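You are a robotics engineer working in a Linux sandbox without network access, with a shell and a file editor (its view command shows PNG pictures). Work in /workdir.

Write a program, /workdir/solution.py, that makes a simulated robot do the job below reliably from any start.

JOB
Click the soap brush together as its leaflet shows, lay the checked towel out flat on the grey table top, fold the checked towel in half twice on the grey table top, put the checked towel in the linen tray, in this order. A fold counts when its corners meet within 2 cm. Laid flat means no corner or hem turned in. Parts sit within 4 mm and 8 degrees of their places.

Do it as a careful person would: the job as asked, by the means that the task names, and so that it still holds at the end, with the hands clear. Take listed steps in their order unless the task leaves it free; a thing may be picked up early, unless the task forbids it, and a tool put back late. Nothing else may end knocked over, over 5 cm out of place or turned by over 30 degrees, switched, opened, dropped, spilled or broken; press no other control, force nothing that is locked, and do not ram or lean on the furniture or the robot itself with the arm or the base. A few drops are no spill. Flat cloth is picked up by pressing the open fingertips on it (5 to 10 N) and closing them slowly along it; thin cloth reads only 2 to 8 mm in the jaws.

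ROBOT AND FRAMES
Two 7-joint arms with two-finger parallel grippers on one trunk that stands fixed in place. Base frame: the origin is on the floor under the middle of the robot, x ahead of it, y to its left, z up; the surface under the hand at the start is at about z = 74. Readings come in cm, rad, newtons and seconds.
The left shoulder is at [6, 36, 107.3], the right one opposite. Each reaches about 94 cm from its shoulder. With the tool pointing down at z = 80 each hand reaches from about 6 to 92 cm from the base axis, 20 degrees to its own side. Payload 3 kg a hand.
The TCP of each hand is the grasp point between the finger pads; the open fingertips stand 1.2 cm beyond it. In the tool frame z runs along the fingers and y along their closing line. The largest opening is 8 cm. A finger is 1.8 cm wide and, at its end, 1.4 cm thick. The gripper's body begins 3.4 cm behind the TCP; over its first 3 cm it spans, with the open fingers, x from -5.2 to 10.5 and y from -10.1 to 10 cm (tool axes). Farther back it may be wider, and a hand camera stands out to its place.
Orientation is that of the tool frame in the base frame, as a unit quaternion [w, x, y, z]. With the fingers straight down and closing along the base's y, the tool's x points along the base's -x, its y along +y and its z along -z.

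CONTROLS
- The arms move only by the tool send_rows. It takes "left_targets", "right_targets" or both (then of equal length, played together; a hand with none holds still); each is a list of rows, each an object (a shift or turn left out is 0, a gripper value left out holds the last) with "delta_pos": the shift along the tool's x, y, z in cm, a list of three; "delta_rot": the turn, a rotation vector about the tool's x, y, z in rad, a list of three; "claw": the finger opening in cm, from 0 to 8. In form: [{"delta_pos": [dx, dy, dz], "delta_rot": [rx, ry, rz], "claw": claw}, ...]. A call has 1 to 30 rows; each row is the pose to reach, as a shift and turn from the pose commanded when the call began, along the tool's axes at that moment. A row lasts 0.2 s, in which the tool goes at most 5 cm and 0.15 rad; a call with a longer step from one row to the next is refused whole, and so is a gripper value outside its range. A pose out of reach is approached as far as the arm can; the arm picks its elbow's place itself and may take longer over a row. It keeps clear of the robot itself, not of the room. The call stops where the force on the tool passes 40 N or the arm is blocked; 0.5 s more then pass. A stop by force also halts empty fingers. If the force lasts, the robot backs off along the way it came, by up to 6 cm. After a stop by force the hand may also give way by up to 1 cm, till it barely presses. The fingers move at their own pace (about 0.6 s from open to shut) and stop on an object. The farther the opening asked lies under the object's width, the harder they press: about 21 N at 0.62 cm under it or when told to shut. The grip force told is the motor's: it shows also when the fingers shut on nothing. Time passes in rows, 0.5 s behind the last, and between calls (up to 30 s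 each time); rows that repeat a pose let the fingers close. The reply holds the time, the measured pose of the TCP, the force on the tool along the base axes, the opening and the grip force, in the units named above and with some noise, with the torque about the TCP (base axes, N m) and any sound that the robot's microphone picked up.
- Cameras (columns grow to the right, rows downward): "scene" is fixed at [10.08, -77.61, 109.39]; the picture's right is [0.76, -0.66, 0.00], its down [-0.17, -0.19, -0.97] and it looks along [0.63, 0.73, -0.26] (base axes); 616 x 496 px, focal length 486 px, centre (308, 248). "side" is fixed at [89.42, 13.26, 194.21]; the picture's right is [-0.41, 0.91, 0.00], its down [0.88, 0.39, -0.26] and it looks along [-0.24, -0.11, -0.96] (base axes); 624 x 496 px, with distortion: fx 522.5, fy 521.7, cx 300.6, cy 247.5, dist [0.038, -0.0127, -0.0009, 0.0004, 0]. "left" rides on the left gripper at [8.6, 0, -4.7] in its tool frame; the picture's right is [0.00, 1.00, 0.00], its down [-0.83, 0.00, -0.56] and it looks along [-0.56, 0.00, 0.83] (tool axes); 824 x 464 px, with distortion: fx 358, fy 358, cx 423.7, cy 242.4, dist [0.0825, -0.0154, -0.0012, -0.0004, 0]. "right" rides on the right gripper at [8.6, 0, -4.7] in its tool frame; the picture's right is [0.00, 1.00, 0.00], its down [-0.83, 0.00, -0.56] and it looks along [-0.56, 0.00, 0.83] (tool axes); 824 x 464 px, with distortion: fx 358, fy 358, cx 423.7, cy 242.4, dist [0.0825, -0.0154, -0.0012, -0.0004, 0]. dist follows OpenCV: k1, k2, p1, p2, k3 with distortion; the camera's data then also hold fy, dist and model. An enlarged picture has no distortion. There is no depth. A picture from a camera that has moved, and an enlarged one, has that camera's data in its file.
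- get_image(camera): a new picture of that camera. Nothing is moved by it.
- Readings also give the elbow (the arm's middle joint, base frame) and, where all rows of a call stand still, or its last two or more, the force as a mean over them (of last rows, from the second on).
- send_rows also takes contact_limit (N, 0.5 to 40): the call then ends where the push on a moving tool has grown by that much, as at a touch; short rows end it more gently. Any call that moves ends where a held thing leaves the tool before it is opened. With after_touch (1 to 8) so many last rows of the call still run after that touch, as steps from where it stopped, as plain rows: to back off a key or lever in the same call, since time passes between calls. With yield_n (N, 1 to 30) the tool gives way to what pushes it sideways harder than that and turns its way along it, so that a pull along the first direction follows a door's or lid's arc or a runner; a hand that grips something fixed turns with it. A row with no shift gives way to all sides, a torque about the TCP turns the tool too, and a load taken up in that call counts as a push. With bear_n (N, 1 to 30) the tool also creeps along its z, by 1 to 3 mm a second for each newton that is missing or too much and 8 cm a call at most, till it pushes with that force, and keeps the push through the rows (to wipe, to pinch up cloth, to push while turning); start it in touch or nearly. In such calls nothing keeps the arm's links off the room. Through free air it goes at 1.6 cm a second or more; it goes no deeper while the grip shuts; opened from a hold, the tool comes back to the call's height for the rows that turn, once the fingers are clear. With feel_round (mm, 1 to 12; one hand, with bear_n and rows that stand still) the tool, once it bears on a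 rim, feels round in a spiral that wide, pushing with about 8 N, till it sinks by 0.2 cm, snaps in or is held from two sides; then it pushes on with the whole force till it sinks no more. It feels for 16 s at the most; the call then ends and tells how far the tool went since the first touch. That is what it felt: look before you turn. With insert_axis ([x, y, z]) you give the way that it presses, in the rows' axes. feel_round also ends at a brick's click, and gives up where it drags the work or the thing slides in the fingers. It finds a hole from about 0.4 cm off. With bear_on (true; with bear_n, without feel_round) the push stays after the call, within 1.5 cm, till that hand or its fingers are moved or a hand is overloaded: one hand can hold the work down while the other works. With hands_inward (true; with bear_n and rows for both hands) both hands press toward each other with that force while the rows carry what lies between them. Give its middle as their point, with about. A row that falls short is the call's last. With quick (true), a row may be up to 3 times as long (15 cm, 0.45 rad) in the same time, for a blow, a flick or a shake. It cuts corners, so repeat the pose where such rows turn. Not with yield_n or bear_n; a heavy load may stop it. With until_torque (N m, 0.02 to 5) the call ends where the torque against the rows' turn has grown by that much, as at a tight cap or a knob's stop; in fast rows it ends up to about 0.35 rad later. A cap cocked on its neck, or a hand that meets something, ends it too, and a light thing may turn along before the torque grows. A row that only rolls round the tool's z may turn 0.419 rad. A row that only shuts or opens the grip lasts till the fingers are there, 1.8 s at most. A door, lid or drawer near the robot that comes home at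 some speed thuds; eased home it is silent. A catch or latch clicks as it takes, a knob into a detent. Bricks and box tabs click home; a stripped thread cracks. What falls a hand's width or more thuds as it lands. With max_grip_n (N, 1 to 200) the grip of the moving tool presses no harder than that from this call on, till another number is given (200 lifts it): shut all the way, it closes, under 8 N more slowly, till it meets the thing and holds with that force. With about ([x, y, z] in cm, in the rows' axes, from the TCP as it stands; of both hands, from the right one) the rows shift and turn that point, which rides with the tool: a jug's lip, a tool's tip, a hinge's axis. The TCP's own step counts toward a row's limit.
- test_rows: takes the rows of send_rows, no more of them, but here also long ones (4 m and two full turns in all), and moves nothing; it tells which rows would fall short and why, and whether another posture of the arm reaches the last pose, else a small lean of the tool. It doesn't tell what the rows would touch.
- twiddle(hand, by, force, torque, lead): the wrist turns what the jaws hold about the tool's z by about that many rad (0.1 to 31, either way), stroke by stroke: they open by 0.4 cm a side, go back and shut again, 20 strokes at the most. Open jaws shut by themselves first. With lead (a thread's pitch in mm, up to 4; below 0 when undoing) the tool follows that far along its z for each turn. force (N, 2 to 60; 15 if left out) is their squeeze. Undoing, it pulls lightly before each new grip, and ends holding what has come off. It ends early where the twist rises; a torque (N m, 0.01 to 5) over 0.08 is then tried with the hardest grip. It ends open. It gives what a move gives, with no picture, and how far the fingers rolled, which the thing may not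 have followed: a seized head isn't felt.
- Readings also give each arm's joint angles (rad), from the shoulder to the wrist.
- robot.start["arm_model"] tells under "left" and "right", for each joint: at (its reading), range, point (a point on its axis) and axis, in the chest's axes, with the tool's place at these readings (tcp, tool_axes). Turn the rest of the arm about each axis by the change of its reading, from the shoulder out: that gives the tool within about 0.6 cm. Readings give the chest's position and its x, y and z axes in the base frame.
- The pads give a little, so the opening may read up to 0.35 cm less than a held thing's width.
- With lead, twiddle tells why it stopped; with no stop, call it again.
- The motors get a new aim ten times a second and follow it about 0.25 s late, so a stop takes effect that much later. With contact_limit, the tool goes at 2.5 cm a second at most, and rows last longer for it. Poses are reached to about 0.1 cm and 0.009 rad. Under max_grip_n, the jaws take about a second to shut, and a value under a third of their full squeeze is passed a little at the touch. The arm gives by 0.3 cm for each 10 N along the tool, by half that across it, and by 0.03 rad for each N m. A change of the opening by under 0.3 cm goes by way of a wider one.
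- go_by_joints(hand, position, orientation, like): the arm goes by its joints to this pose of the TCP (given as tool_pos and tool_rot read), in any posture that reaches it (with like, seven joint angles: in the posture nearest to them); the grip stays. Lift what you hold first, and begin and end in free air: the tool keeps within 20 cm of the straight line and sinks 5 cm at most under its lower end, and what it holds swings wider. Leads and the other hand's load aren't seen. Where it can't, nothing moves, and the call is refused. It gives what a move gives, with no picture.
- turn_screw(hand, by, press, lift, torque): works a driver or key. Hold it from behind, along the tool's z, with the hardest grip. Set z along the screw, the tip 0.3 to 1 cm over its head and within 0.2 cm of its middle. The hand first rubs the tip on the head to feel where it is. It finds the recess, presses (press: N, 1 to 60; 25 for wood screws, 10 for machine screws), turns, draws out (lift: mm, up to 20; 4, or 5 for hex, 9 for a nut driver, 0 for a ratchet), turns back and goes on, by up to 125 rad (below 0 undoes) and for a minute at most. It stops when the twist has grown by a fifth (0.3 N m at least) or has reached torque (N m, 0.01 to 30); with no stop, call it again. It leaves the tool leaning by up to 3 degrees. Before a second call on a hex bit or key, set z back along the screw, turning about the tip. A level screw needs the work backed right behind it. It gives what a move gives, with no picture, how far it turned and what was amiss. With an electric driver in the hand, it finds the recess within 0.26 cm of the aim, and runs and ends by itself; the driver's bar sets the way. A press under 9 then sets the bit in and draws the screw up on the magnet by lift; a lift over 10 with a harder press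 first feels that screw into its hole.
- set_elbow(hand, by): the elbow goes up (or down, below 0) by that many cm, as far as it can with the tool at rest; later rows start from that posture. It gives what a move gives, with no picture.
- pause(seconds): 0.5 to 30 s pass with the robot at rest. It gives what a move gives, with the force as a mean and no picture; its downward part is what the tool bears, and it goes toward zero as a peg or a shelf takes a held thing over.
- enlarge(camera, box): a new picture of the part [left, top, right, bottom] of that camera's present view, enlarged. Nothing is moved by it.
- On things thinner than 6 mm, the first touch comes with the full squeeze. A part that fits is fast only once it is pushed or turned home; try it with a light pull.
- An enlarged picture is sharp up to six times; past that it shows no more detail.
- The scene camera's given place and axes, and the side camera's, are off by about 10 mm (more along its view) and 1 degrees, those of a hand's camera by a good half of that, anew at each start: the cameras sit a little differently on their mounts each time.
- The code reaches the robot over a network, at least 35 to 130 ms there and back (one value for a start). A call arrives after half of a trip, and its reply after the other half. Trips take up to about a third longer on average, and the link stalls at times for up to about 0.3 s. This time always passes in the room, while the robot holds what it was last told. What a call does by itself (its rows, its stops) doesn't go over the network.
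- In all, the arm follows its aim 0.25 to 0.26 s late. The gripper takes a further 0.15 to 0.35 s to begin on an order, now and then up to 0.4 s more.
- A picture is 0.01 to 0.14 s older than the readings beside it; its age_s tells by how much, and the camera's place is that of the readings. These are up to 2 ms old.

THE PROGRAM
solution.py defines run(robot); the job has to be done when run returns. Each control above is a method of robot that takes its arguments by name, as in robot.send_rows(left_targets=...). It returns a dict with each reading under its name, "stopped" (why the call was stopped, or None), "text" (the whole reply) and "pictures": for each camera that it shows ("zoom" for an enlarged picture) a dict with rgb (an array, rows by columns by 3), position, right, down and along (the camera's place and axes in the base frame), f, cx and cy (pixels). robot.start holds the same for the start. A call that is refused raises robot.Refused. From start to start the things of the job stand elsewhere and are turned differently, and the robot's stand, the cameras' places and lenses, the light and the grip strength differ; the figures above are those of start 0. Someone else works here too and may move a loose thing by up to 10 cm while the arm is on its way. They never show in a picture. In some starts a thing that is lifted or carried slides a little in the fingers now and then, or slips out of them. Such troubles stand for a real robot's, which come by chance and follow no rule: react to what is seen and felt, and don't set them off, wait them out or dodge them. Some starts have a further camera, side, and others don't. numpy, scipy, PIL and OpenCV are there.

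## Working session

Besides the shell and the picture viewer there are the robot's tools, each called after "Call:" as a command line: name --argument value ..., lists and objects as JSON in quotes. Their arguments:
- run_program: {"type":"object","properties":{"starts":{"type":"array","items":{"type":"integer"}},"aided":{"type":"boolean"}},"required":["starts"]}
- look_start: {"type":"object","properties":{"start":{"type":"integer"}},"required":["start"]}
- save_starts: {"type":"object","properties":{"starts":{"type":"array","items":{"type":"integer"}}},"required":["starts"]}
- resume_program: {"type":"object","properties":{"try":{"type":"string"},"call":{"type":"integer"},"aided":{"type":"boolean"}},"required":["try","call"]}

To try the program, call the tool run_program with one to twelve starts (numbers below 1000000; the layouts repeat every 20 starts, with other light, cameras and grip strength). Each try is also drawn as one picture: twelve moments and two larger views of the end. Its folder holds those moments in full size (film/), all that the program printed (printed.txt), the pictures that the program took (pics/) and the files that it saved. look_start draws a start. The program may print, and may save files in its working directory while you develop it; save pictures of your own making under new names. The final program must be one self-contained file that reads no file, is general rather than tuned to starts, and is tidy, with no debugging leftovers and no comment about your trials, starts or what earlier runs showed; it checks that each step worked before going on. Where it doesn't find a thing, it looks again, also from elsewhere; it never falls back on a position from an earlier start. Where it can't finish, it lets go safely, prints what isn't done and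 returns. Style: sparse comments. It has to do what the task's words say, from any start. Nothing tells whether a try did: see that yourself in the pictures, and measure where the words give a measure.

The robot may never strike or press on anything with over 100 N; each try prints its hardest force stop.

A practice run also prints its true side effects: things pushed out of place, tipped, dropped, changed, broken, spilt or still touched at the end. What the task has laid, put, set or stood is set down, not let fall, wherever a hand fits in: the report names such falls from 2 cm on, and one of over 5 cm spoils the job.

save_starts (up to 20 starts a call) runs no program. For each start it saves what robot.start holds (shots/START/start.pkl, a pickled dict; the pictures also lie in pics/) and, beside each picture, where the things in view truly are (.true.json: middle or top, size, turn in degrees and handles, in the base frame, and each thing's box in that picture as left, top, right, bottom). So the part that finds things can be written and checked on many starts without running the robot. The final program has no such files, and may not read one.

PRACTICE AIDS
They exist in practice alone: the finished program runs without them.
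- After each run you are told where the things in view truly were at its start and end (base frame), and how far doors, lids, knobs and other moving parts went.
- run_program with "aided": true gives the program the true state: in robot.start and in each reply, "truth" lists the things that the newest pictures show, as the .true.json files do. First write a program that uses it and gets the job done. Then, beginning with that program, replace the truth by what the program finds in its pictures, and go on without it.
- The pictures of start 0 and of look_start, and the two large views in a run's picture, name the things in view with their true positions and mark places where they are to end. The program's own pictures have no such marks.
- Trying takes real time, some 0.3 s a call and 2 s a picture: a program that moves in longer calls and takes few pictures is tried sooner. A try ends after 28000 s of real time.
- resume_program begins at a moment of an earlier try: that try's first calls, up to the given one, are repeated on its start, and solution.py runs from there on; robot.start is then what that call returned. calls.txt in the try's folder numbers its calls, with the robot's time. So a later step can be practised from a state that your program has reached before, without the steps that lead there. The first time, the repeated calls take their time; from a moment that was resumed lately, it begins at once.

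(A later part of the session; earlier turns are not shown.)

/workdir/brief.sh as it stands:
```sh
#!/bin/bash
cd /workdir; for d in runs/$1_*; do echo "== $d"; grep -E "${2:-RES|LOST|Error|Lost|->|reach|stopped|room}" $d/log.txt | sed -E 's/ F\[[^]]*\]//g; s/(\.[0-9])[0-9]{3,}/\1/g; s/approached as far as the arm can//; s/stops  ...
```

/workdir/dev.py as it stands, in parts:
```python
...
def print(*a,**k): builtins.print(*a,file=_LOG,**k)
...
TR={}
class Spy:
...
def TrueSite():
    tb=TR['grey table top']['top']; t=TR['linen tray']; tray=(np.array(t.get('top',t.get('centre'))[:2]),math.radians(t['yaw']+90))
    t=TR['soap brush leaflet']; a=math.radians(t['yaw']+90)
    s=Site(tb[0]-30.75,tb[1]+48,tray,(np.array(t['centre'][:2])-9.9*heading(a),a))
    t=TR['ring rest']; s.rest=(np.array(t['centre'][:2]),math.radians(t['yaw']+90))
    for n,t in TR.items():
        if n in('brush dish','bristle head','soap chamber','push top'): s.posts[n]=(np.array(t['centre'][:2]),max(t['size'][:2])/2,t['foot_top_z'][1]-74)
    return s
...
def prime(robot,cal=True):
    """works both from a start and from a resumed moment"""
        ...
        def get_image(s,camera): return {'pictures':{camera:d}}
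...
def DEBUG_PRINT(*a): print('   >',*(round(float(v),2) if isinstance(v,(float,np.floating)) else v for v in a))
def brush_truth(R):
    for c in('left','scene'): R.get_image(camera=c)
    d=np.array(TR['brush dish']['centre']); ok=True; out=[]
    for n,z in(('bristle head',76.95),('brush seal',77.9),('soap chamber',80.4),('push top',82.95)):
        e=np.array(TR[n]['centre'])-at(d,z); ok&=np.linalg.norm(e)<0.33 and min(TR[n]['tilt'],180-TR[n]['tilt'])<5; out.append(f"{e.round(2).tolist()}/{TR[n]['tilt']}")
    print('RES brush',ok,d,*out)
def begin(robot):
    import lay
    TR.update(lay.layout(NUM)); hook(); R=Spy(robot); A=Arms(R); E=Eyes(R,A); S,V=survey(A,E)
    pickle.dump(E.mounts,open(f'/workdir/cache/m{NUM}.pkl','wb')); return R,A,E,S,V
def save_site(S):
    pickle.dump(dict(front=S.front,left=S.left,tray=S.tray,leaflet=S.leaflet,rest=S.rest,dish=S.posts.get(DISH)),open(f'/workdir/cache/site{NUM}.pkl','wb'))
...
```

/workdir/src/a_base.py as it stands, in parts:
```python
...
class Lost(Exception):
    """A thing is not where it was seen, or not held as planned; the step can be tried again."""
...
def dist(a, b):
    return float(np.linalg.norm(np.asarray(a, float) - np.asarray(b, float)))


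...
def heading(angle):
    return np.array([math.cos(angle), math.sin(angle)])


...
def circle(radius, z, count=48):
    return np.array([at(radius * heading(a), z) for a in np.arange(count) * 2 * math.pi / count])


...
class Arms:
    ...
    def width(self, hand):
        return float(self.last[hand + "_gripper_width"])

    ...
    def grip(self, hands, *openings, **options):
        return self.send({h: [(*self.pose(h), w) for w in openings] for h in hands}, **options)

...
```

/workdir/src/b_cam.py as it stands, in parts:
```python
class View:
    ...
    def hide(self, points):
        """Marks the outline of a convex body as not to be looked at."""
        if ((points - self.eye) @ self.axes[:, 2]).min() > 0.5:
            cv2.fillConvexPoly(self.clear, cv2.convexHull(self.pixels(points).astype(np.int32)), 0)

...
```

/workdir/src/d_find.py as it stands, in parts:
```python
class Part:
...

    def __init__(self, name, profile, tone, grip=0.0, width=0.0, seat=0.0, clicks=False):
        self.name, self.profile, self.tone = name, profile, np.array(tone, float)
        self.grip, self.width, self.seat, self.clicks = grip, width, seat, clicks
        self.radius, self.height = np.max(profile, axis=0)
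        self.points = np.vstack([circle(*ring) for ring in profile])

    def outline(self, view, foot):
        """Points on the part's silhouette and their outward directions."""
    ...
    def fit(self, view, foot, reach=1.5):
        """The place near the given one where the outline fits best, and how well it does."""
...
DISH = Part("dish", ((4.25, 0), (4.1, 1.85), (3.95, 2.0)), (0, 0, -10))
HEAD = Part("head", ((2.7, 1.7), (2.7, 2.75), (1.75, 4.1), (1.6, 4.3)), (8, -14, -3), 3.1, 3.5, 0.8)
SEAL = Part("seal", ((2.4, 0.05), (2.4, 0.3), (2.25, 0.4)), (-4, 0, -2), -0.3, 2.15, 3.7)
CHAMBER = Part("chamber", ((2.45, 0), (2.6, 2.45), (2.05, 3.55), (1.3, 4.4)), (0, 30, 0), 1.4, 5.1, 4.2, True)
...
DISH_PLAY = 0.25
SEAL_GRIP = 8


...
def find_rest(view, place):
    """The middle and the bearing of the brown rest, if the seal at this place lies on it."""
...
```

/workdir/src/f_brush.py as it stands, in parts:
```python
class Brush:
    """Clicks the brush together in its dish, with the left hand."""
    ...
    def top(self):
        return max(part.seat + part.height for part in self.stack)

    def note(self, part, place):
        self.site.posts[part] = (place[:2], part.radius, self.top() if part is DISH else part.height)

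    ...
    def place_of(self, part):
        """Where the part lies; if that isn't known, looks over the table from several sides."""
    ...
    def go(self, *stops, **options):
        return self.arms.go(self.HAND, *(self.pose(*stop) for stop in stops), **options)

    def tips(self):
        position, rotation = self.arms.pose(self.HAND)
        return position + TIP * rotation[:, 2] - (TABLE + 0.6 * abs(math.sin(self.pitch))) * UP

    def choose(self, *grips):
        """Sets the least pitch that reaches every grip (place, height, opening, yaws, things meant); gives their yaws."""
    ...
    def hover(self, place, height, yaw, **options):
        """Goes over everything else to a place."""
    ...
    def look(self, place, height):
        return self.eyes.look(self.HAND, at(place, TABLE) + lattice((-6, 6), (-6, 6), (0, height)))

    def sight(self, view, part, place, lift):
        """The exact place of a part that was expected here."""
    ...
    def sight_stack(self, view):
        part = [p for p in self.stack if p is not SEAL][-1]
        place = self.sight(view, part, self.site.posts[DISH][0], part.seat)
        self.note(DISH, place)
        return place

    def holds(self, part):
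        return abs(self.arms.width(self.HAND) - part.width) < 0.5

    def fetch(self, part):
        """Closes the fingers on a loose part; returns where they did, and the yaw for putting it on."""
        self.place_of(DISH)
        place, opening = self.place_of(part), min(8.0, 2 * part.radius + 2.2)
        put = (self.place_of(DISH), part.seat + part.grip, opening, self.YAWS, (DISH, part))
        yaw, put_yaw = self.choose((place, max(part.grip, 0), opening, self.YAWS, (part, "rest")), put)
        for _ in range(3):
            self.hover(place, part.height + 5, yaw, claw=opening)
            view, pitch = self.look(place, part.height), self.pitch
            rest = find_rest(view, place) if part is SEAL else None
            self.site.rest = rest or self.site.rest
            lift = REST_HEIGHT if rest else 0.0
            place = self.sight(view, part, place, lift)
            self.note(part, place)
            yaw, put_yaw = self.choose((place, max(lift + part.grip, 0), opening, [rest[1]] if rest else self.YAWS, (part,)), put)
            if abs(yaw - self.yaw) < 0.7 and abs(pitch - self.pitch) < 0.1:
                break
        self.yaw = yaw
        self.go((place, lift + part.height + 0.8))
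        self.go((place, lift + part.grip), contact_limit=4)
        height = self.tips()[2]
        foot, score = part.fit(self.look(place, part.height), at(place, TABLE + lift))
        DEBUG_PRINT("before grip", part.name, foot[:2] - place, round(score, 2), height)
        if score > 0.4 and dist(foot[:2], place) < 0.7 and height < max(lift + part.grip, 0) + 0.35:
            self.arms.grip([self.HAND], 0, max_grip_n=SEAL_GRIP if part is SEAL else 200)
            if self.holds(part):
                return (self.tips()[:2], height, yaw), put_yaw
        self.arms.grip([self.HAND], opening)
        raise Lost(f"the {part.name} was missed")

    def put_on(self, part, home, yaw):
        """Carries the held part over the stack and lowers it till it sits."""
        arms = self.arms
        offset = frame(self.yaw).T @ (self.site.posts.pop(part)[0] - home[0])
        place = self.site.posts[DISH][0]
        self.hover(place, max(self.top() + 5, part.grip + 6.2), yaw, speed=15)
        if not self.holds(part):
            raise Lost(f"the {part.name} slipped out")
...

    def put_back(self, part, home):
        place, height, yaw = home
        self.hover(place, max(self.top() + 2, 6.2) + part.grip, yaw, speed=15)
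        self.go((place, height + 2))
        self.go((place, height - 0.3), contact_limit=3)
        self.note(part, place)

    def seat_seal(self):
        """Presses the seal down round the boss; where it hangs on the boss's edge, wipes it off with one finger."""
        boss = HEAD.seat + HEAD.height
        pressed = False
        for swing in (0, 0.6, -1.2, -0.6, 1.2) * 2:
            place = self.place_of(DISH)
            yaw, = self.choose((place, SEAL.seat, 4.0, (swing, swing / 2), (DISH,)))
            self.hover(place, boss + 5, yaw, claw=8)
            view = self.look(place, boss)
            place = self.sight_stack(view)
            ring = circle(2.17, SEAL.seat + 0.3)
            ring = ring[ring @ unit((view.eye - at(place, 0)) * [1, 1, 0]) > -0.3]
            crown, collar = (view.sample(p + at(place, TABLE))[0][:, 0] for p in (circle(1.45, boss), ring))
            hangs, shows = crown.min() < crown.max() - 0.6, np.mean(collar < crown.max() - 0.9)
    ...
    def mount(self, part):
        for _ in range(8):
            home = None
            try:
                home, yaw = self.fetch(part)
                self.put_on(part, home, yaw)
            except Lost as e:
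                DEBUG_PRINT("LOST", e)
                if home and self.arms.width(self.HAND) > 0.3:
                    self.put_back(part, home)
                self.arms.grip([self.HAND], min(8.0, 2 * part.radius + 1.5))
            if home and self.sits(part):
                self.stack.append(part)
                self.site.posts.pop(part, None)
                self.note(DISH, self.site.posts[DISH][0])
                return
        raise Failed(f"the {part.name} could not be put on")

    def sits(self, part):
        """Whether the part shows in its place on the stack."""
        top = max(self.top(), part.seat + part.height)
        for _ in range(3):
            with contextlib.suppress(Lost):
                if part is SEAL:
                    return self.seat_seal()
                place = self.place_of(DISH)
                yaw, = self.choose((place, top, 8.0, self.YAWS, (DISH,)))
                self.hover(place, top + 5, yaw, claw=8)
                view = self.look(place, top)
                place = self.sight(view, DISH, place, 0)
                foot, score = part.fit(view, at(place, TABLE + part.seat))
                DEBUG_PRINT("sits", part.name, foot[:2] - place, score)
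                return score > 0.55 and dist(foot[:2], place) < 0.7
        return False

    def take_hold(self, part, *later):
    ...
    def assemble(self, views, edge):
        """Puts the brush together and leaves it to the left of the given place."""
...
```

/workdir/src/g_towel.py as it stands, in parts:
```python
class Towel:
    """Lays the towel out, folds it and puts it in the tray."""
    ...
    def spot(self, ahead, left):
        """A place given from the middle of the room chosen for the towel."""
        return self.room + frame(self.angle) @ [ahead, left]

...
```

```bash
cd /workdir && grep -A14 "sight seal" runs/029_start11/log.txt | cut -c1-120 | head -16; grep -A8 "sight seal" runs/029_start1/log.txt | cut -c1-120 | head -22; for s in 14 15 16 18; do grep -A3 "before grip seal" runs/029_start$s/log.txt | cut -c1-100; done; tail -22 runs/029_start15/log.txt | cut -c1-90 | head -12;  ls runs/029_start11/d | grep png | sed -n 18,26p | tr '\n' ' '
```

```text
   > sight seal [81.84 44.  ] [-0.35  0.  ] 0.81
46 [70|53.3] fetch<mount l:[81.8,44.1,77.2] w6.98 g0 F[0,0,0]
47 [71|54.6] fetch<mount l:[81.8,44.2,75.6] w6.98 g0 F[0,0,0]
   > before grip seal [-0.09 -0.01] 0.8 0.35
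49 [75|59.1] fetch<mount l:[81.8,44.2,75.6] w2.4 g7 F[0,1,0]
50 [76|61.2] hover<put_on l:[76.2,46.0,85.6] w1.0 g0 F[0,1,2] stopped in row 8 (left hand): the held thing left the tool
   > LOST the seal slipped out
51 [78|63.2] hover<put_back l:[82.1,44.1,82.1] w0.0 g21 F[0,0,0]
52 [78|64.2] put_back<mount l:[81.8,44.1,77.3] w0.0 g21 F[-1,0,0]
53 [79|65.8] put_back<mount l:[81.9,44.3,75.9] w0.0 g20 F[-1,1,0] touch
54 [84|71.4] mount l:[81.8,44.2,75.9] w0.7 g0 F[0,0,0]
55 [86|74.1] hover<seat_seal l:[62.2,49.7,85.3] w0.72 g0 F[-1,0,-1]
   > sight head [62.34 49.92] [-0.08  0.11] 0.89
   > seal hangs False 0.0
57 [93|81.2] hover<fetch l:[82.1,44.4,80.9] w0.74 g0 F[1,0,0]
   > sight seal [81.56 43.98] [-0.27 -0.21] 0.11
   > sight seal [66.54 25.23] [-0.33 -0.03] 0.82
38 [60|42.9] fetch<mount l:[66.6,25.1,77.2] w6.98 g0 F[-1,0,1]
39 [61|44.1] fetch<mount l:[66.6,25.3,75.6] w6.98 g0 F[0,0,0]
   > before grip seal [-0.11 -0.08] 0.8 0.43
41 [64|47.3] fetch<mount l:[66.6,25.2,75.6] w3.21 g3 F[0,1,0]
42 [65|48.6] fetch<mount l:[66.6,25.2,75.6] w6.95 g0 F[0,0,0]
   > LOST the seal was missed
43 [66|49.8] mount l:[66.6,25.2,75.6] w6.36 g0 F[0,1,0]
44 [67|52.1] hover<fetch l:[66.5,25.2,80.6] w7.07 g0 F[0,-1,0]
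   > sight seal [66.54 25.2 ] [ 0.   -0.03] 0.82
46 [69|53.7] fetch<mount l:[66.6,25.2,77.1] w7.07 g0 F[0,0,0]
47 [70|55.0] fetch<mount l:[66.5,25.2,75.6] w7.07 g0 F[0,0,0]
   > before grip seal [-0.08 -0.09] 0.79 0.44
49 [74|59.4] fetch<mount l:[66.5,25.2,75.6] w2.45 g7 F[-1,0,0]
50 [76|62.4] hover<put_on l:[69.3,8.1,85.4] w2.45 g7 F[-1,1,0]
   > sight head [69.44  8.08] [ 0.13 -0.04] 0.88
52 [78|63.6] put_on l:[69.4,8.2,82.1] w2.45 g7 F[0,0,1]
53 [81|65.6] put_on l:[69.4,8.1,80.3] w2.45 g8 F[1,0,-1] touch
   > before grip seal [-0.03  0.  ] 0.79 0.47
41 [61|46.6] fetch<mount l:[74.2,35.4,75.7] w2.4 g8 F[0,0,0]
42 [65|50.0] hover<put_on l:[61.8,20.3,85.2] w2.4 g8 F[0,0,0]
   > sight head [61.86 20.36] [ 0.08 -0.11] 0.89
   > before grip seal [-0.16 -0.01] 0.8 0.34
41 [60|46.5] fetch<mount l:[59.9,30.5,75.6] w2.49 g7 F[0,0,0]
42 [63|49.4] hover<put_on l:[60.8,15.4,85.2] w2.5 g6 F[0,0,0]
   > sight head [60.96 15.59] [0.   0.03] 0.89
   > before grip seal [0. 0.] 0.8 0.36
41 [69|45.9] fetch<mount l:[81.8,43.0,75.6] w2.42 g8 F[0,1,0]
42 [71|48.7] hover<put_on l:[70.5,36.7,85.4] w2.42 g8 F[-1,0,1]
   > sight head [70.59 36.56] [ 0.01 -0.01] 0.9
   > before grip seal [-0.08 -0.05] 0.8 0.46
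41 [61|47.3] fetch<mount l:[71.6,26.3,75.6] w2.48 g6 F[0,0,0]
42 [64|51.3] hover<put_on l:[52.2,2.7,85.4] w2.48 g6 F[0,1,0]
   > sight head [52.11  2.78] [0.01 0.01] 0.89
64 [85|71.6]  l:[61.0,15.6,81.6] w5.3 g7 F[0,0,0]
66 [90|73.3]  l:[61.1,15.6,78.8] w5.3 g7 F[1,0,0]
67 [92|74.5]  l:[61.1,15.6,78.9] w6.01 g0 F[0,0,0]
68 [93|75.6]  l:[60.9,15.6,81.1] w6.01 g0 F[0,-1,0]
69 [95|77.0]  l:[61.0,15.6,78.9] w6.01 g0 F[-1,0,0]
70 [96|78.4]  l:[61.0,15.6,78.9] w5.27 g7 F[0,0,0]
71 [98|79.5]  l:[61.0,15.6,81.6] w5.27 g7 F[0,0,0]
73 [100|81.2]  l:[61.0,15.5,79.0] w5.27 g6 F[0,-1,-1]
74 [101|82.4]  l:[61.0,15.6,79.0] w5.98 g0 F[0,0,0]
75 [102|83.5]  l:[61.0,15.7,81.3] w5.98 g0 F[0,-1,0]
76 [103|85.0]  l:[60.9,15.7,78.8] w5.98 g0 F[0,0,1]
77 [104|86.4]  l:[60.9,15.6,78.8] w5.29 g7 F[0,-1,0]
032_mount_left.png 035_mount_left.png 038_mount_left.png 043_mount_left.png 045_mount_left.png 048_mount_left.png 056_sits_left.png 058_mount_left.png 062_fetch_left.png 
```

```bash
cd /workdir && python3 - <<'EOF'
import cv2,glob,numpy as np
fs=sorted(glob.glob('runs/029_start11/d/06*left.png'))
ims=[cv2.resize(cv2.imread(f)[300:464,270:580],(560,296)) for f in (fs[0],fs[-1])]
cv2.imwrite('v/a.jpg',np.hstack(ims))
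EOF
sed -n '/^57 /,$p' runs/029_start11/log.txt | cut -c1-100 | head -8; grep -h -B1 -A1 "left the tool" runs/02[0-9]_*/log.txt | cut -c1-130
```

```text
57 [93|81.2] hover<fetch l:[82.1,44.4,80.9] w0.74 g0 F[1,0,0]
   > sight seal [81.56 43.98] [-0.27 -0.21] 0.11
   > LOST the seal is not where it was
59 [98|86.9] mount l:[82.1,44.5,80.8] w0.75 g0 F[0,-1,0]
60 [99|88.3] place_of<fetch l:[78.2,44.4,92.8] w0.75 g0 F[0,0,0]
61 [101|90.3] place_of<fetch l:[68.4,37.6,112.2] w0.75 g0 F[0,0,0]
63 [104|92.8] place_of<fetch l:[66.6,19.2,112.9] w0.75 g0 F[0,0,-1]
     sheet mid [64.43  1.88] L[22.79 21.99] W[18.83 19.18] rag 5.2 blunt 3.6 area 352
30 [32|28.9] wait l:[55.7,48.4,78.4] w3.48 g20 F[0,0,0] r:[38.0,-45.9,109.8] w8.0 g0 F[0,0,0]
32 [34|31.0]  l:[61.0,39.8,83.9] w0.0 g17 F[1,-1,0] stopped in row 7 (left hand): the held thing left the tool; the commanded pose
HELD head [-6.38 11.77 -7.81] 0 dish [67.5 29.7] [67.5 29.7]
--
58 [60|59.3] wait l:[78.2,17.2,76.4] w5.14 g23 F[0,0,-1] r:[37.7,-45.7,110.0] w8.0 g0 F[0,0,0]
60 [63|62.6]  l:[63.7,21.9,82.7] w0.0 g12 F[0,0,0] stopped in row 11 (left hand): the held thing left the tool; the commanded pose
HELD chamber [20.22 -6.97 -6.54] 0 dish [63.4 21.5] [63.4 21.5]
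--
RES grip [2.2 1.3 2.3] 77 hand [0.   0.02 0.67] 4.63
33 [40|36.5]  l:[58.9,20.1,80.1] w3.45 g1 F[0,0,2] stopped in row 9 (left hand): the held thing left the tool; the commanded pose 
RES over [ 0.3 -0.2  6.6] 75 hand [-0.09 -0.06  0.5 ] 3.45
--
28 [42|28.1] fetch<mount l:[55.7,48.5,78.3] w3.5 g21 F[0,-1,-1]
29 [43|30.2] hover<put_on l:[60.6,41.4,84.5] w0.01 g16 F[0,0,1] stopped in row 8 (left hand): the held thing left the tool; the co
   > LOST the head slipped out
--
68 [85|80.6] fetch<mount l:[54.9,32.5,76.5] w5.07 g25 F[0,-1,0]
69 [87|82.8] hover<put_on l:[59.5,22.5,85.5] w0.0 g15 F[0,-1,0] stopped in row 9 (left hand): the held thing left the tool; the co
   > LOST the chamber slipped out
--
78 [107|95.2]  l:[69.4,8.2,78.9] w4.68 g7 F[1,-1,0]
79 [109|96.7]  l:[69.3,8.2,81.1] w4.46 g0 F[-1,0,0] stopped in row 3 (left hand): the held thing left the tool; the commanded pose
81 [111|98.5]  l:[69.5,8.1,79.4] w4.47 g0 F[0,-1,0] touch
--
92 [122|115.2]  l:[69.4,8.2,79.0] w4.64 g5 F[0,0,0]
93 [123|117.4]  l:[69.4,8.2,81.5] w4.16 g0 F[0,-1,0] stopped in row 3 (left hand): the held thing left the tool; the commanded pos
95 [126|119.4]  l:[69.4,8.3,79.4] w4.16 g0 F[0,2,1] touch
--
49 [75|59.1] fetch<mount l:[81.8,44.2,75.6] w2.4 g7 F[0,1,0]
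50 [76|61.2] hover<put_on l:[76.2,46.0,85.6] w1.0 g0 F[0,1,2] stopped in row 8 (left hand): the held thing left the tool; the comm
   > LOST the seal slipped out
--
73 [100|92.8]  l:[61.5,20.7,79.0] w4.69 g11 F[0,0,-1]
74 [102|94.3]  l:[61.5,20.6,81.4] w4.38 g0 F[0,-1,0] stopped in row 3 (left hand): the held thing left the tool; the commanded pos
76 [104|95.8]  l:[61.5,20.6,80.4] w4.38 g0 F[0,0,1] touch
--
87 [117|113.3]  l:[61.4,20.6,79.0] w4.69 g10 F[0,0,0]
88 [119|115.0]  l:[61.4,20.7,81.4] w4.21 g0 F[0,0,0] stopped in row 3 (left hand): the held thing left the tool; the commanded pos
90 [121|116.5]  l:[61.4,20.6,80.5] w4.21 g0 F[0,0,0] touch
--
84 [112|94.9]  l:[61.0,15.6,78.9] w4.68 g7 F[0,1,0]
85 [113|96.2]  l:[61.1,15.6,81.1] w4.18 g0 F[0,0,1] stopped in row 3 (left hand): the held thing left the tool; the commanded pose
87 [116|97.9]  l:[61.0,15.6,79.4] w4.18 g0 F[0,1,0] touch
--
63 [95|73.2]  l:[70.7,36.5,78.9] w4.73 g10 F[-1,0,3]
64 [96|74.6]  l:[70.5,36.6,81.1] w4.44 g0 F[1,0,1] stopped in row 3 (left hand): the held thing left the tool; the commanded pose 
66 [98|76.3]  l:[70.5,36.6,79.4] w4.44 g0 F[0,0,0] touch
--
70 [102|82.1]  l:[70.6,36.6,78.9] w4.67 g10 F[1,0,2]
71 [104|83.5]  l:[70.6,36.5,81.3] w4.11 g0 F[1,1,0] stopped in row 3 (left hand): the held thing left the tool; the commanded pose
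73 [106|85.3]  l:[70.5,36.5,79.5] w4.35 g0 F[0,0,1] touch
--
84 [117|101.7]  l:[70.5,36.6,78.9] w4.5 g10 F[0,0,0]
85 [118|103.1]  l:[70.6,36.6,81.4] w4.23 g0 F[0,0,0] stopped in row 3 (left hand): the held thing left the tool; the commanded pos
87 [121|105.0]  l:[70.7,36.6,79.4] w4.23 g0 F[0,0,1] touch
--
83 [116|108.9]  l:[52.0,2.3,79.0] w4.77 g6 F[0,0,-1]
84 [117|110.3]  l:[51.9,2.2,81.1] w4.5 g0 F[0,0,0] stopped in row 3 (left hand): the held thing left the tool; the commanded pose 
86 [119|111.7]  l:[52.0,2.3,80.2] w4.29 g1 F[-1,0,0] touch
```

View /workdir/v/a.jpg

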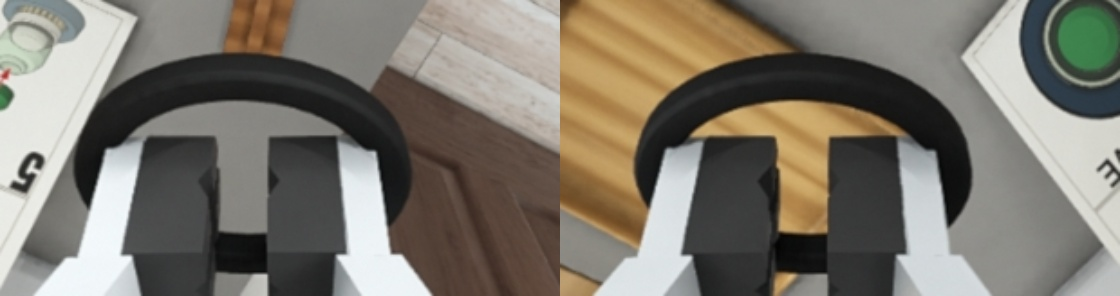

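```bash
cd /workdir && cat > solution.py <<'EOF'
exec(open('/workdir/dev.py').read())
@guarded
def run(robot):
    SHOW.clear(); R,A,E=prime(robot); brush_truth(R); print('RES',TR['brush seal'])
    S=TrueSite(); S.posts={}; B=Brush(A,E,S); B.stack=[DISH,HEAD]; head=np.array(TR['bristle head']['centre'][:2]); B.note(DISH,head)
    def st(tag):
        R.get_image(camera='left'); R.get_image(camera='scene'); t=TR['brush seal']; print('RES',tag,(np.array(t['centre'])-B.tips()-74*UP).round(2),t['tilt'],'w',A.width('left'),'tips',B.tips()[2].round(2)); return np.array(t['centre'])
    A.grip(['left'],0,max_grip_n=200)
    for off,w in (((0,0),0.9),((0.2,0),1.2),((0,0.2),0.9),((0.2,0.2),0.7),((-0.35,0),0.9),((0,-0.35),0.9),((0,0),0.9)):
        c=st('lies'); p=c[:2]+off; z=c[2]-74.2
        B.yaw,=B.choose((p,z,3,[0.0],(SEAL,'rest')))
        B.hover(p,z+1.2,B.yaw,claw=0); B.go((p,z-0.3),contact_limit=2,speed=1.5); st(f'in {off}')
        A.grip(['left'],w); st('open'); B.go((p,z+4),speed=8,hold=5); st('up')
        if off==(0,0) and R.n>30: break
        B.go((p,z+1.2)); B.go((p,z-0.3),contact_limit=2,speed=1.5); A.grip(['left'],0); B.go((p,z+3),speed=5)
    B.hover(head,6.5,B.yaw); B.go((head,4.8),contact_limit=2,speed=1.5); st('over'); A.grip(['left'],0); B.go((head,8),speed=5); brush_truth(R)
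EOF
```

```text
(no output)
```

Call:
resume_program --try "029_start11" --call 50 --aided true

```text
start 11: the program ran to its end; ended at 160 s after 122 calls; force stops 0; side effects: none; picture: runs/030_start11/film.png
truly, at the start (base frame, cm): brush dish middle [62.4, 49.7, 75.0], turned 35.0 degrees; bristle head middle [50.2, 36.5, 76.1], turned -31.0 degrees; brush seal middle [81.9, 43.9, 74.9], turned -75.0 degrees; soap chamber middle [62.7, 24.0, 76.2], turned -55.0 degrees; push top middle [58.0, 32.4, 74.9], turned 65.0 degrees; checked towel middle [64.7, 3.2, 75.9], its own corners [[60.0, 15.0, 74.1], [68.7, 9.0, 74.1], [71.5, 7.4, 74.1], [55.9, -5.2, 74.1]], 22% lying open; grey table top top [77.7, 5.2, 74.0], turned -90.0 degrees; linen tray top [72.5, -24.0, 74.6], turned -93.0 degrees; linen tray middle [72.5, -24.0, 75.4], turned -93.0 degrees; soap brush leaflet middle [96.1, 14.8, 87.3], turned -89.0 degrees; ring rest middle [81.9, 43.9, 74.3], turned -75.0 degrees
truly, at the end (base frame, cm): brush dish middle [62.4, 49.7, 75.0], turned 35.0 degrees; bristle head middle [62.4, 49.7, 76.9], turned -27.0 degrees; brush seal middle [62.4, 49.7, 78.6], turned -69.0 degrees; soap chamber middle [62.7, 24.0, 76.2], turned -55.0 degrees; push top middle [58.0, 32.4, 74.9], turned 65.0 degrees; checked towel middle [64.7, 3.2, 75.9], its own corners [[60.0, 15.0, 74.1], [68.7, 9.0, 74.1], [71.5, 7.4, 74.1], [55.9, -5.2, 74.1]], 22% lying open; grey table top top [77.7, 5.2, 74.0], turned -90.0 degrees; linen tray top [72.5, -24.0, 74.6], turned -93.0 degrees; ring rest middle [81.8, 42.9, 74.3], turned -73.0 degrees
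```

```bash
cd /workdir && ./brief.sh 030 'RES|Error|left the' 130
```

```text
== runs/030_start11
RES brush False [62.4 49.7 75. ] [0.0, 0.1, -0.05]/0 [19.4, -5.4, -3.0]/0 [0.3, -25.7, -4.2]/0 [-4.4, -17.3, -8.05]/0
RES {'name': 'brush seal', 'centre': [81.8, 44.3, 74.9], 'size': [4.8, 4.8, 0.4], 'yaw': -75.0, 'tilt': 0, 'foot_top_z': [74.7, 75
RES lies [ 5.45 -1.53 -9.51] 0 w 0.0 tips 10.41
RES in (0, 0) [-0.12 -0.02  0.17] 0 w 0.0 tips 0.73
RES open [-0.12 -0.02  0.15] 1 w 0.55 tips 0.75
RES up [-0.16  0.04  0.2 ] 1 w 0.55 tips 4.8
RES lies [ 0.12 -0.1  -2.9 ] 0 w 0.01 tips 3.8
RES in (0.2, 0) [-0.23  0.09  0.19] 0 w 0.01 tips 0.71
RES open [-0.33 -0.01  0.19] 1 w 0.49 tips 0.71
RES up [-0.31  0.06  0.24] 1 w 0.5 tips 4.66
RES lies [-0.13  0.21 -2.76] 0 w 0.0 tips 3.66
RES in (0, 0.2) [ 0.09 -0.28  0.18] 0 w 0.0 tips 0.72
RES open [-0.02  0.02  0.16] 1 w 0.57 tips 0.74
RES up [0.   0.02 0.15] 1 w 0.57 tips 4.75
RES lies [-0.09  0.15 -2.85] 0 w 0.02 tips 3.75
RES in (0.2, 0.2) [-0.1  -0.16  0.17] 0 w 0.02 tips 0.73
RES open [-0.1   0.04  0.17] 1 w 0.45 tips 0.73
RES up [-0.11  0.01  0.19] 1 w 0.45 tips 4.71
RES lies [ 0.02  0.23 -2.7 ] 0 w 0.0 tips 3.6
RES in (-0.35, 0) [ 0.35 -0.01  0.17] 14 w 0.0 tips 0.73
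RES open [ 0.03 -0.61  0.1 ] 14 w 1.01 tips 0.8
RES up [-0.26 -0.47 -3.7 ] 14 w 1.01 tips 4.6
RES lies [ 0.02 -1.07 -2.73] 14 w 0.0 tips 3.63
RES in (0, -0.35) [ 0.08  0.26 -0.14] 0 w 0.0 tips 1.04
RES open [-0.03 -0.04 -0.07] 2 w 0.54 tips 1.07
RES up [-0.01 -0.02 -0.09] 2 w 0.51 tips 4.79
RES lies [-0.08 -0.02 -2.7 ] 0 w 0.01 tips 3.6
RES in (0, 0) [0.09 0.06 0.19] 0 w 0.01 tips 0.71
RES open [ 0.08 -0.04  0.17] 0 w 0.56 tips 0.73
RES up [0.09 0.02 0.2 ] 1 w 0.57 tips 4.7
RES over [ 0.08 -0.01  0.18] 0 w 0.58 tips 5.12
RES brush False [62.4 49.7 75. ] [0.0, 0.0, -0.05]/0 [0.0, 0.0, 0.7]/18 [0.3, -25.7, -4.2]/0 [-4.4, -17.3, -8.05]/0
```

```bash
cd /workdir && python3 - <<'EOF'
s=open('src/d_find.py').read()
s=s.replace("SEAL_GRIP = 8\n","")
s=s.replace('''seat=0.0, clicks=False):''','''seat=0.0, clicks=False, from_inside=False):''')
s=s.replace('''        self.points = np.vstack([circle(*ring) for ring in profile])
''','''        self.points = np.vstack([circle(*ring) for ring in profile])
        self.loose, self.tight = (0.0, width + 0.7) if from_inside else (min(8.0, 2 * self.radius + 2.2), 0.0)
''')
s=s.replace("(-4, 0, -2), -0.3, 2.15, 3.7)","(-4, 0, -2), -0.3, 0.5, 3.7, from_inside=True)")
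open('src/d_find.py','w').write(s)
s=open('src/f_brush.py').read()
a=s.index("    def holds(self"); b=s.index("    def put_back")
s=s[:a]+'''    def holds(self, part):
        return abs(self.arms.width(self.HAND) - part.width) < 0.4

    def fetch(self, part):
        """Grips a loose part; returns where the fingertips did, and the yaw for putting it on."""
        self.place_of(DISH)
        place = self.place_of(part)
        yaw, put_yaw = self.choose((place, max(part.grip, 0), part.loose, self.YAWS, (part, "rest")),
                                   (self.place_of(DISH), part.seat + part.grip, part.loose, self.YAWS, (DISH, part)))
        self.hover(place, part.height + 5, yaw, claw=part.loose)
        view = self.look(place, part.height)
        rest = find_rest(view, place) if part is SEAL else None
        self.site.rest = rest or self.site.rest
        lift = REST_HEIGHT if rest else 0.0
        place = self.sight(view, part, place, lift)
        self.note(part, place)
        self.go((place, lift + part.height + 0.8))
        self.go((place, lift + part.grip), contact_limit=3)
        height = self.tips()[2]
        foot, score = part.fit(self.look(place, part.height), at(place, TABLE + lift))
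        DEBUG_PRINT("before grip", part.name, foot[:2] - place, round(score, 2), height)
        if score > 0.4 and dist(foot[:2], place) < 0.7 and height < lift + max(part.grip, 0) + 0.4:
            self.arms.grip([self.HAND], part.tight)
            if self.holds(part):
                return (self.tips()[:2], height, yaw), put_yaw
        raise Lost(f"the {part.name} was missed")

    def put_on(self, part, home, yaw):
        """Carries the held part over the stack and lowers it till it sits."""
        arms = self.arms
        offset = (self.site.posts.pop(part)[0] - home[0]) @ heading(self.yaw)
        place = self.site.posts[DISH][0]
        self.hover(place, max(self.top() + 5, part.grip + 6.2), yaw, speed=15)
        if not self.holds(part):
            raise Lost(f"the {part.name} slipped out")
        view = self.look(place, self.top())
        view.hide(part.points * [1.1, 1.1, 1] + at(self.tips(), TABLE + self.tips()[2] - part.grip - 0.5))
        aim = self.sight_stack(view) - offset * heading(yaw)
        self.go((aim, self.top() + max(part.grip, 0) + 1.8), speed=10)
        arms.heard = ""
        self.go((aim, part.seat + part.grip - 0.5), speed=2, contact_limit=3)
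        DEBUG_PRINT("touch", part.name, self.tips() - at(aim, part.seat + part.grip), arms.heard)
        if not self.holds(part):
            raise Lost(f"the {part.name} slipped out")
        if part.clicks and "snap" not in arms.heard:
            arms.grip([self.HAND], *[None] * 5, bear_n=11, feel_round=4)
            DEBUG_PRINT("felt", part.name, self.tips() - at(aim, part.seat + part.grip), arms.heard)
            if "snap" not in arms.heard:
                raise Lost(f"the {part.name} did not click")

'''+s[b:]
s=s.replace('''                if home and self.arms.width(self.HAND) > 0.3:
                    self.put_back(part, home)
                self.arms.grip([self.HAND], min(8.0, 2 * part.radius + 1.5))
''','''                if home and self.holds(part):
                    self.put_back(part, home)
            self.arms.grip([self.HAND], part.loose)
''')
s=s.replace('''                place = self.sight(view, DISH, place, 0)
                foot, score = part.fit(view, at(place, TABLE + part.seat))
                DEBUG_PRINT("sits", part.name, foot[:2] - place, score)
                return score > 0.55 and dist(foot[:2], place) < 0.7
''','''                foot, score = part.fit(view, at(place, TABLE + part.seat))
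                DEBUG_PRINT("sits", part.name, foot[:2] - place, score)
                self.note(DISH, foot if score > 0.55 else self.sight_stack(view))
                return score > 0.55
''')
s=s.replace('''        pressed = False
        for swing''','''        pressed = False
        self.go((self.tips(), self.tips()[2] + 2), speed=6)
        for swing''')
open('src/f_brush.py','w').write(s)
EOF
grep -n "offset" src/f_brush.py; git -C /workdir status 2>/dev/null | head -1
```

```text
132:        offset = (self.site.posts.pop(part)[0] - home[0]) @ heading(self.yaw)
139:        aim = self.sight_stack(view) - offset * heading(yaw)
```

```bash
cd /workdir && cat > solution.py <<'EOF'
exec(open('/workdir/dev.py').read())
@guarded
def run(robot):
    SHOW.clear(); R,A,E,S,V=begin(robot); B=Brush(A,E,S); T=Towel(A,E,S); print('RES edge',T.spot(0,LONG/2))
    try: B.assemble(V,T.spot(0,LONG/2)); save_site(S)
    finally: print('RES calls',R.n); brush_truth(R)
EOF
```

```text
(no output)
```

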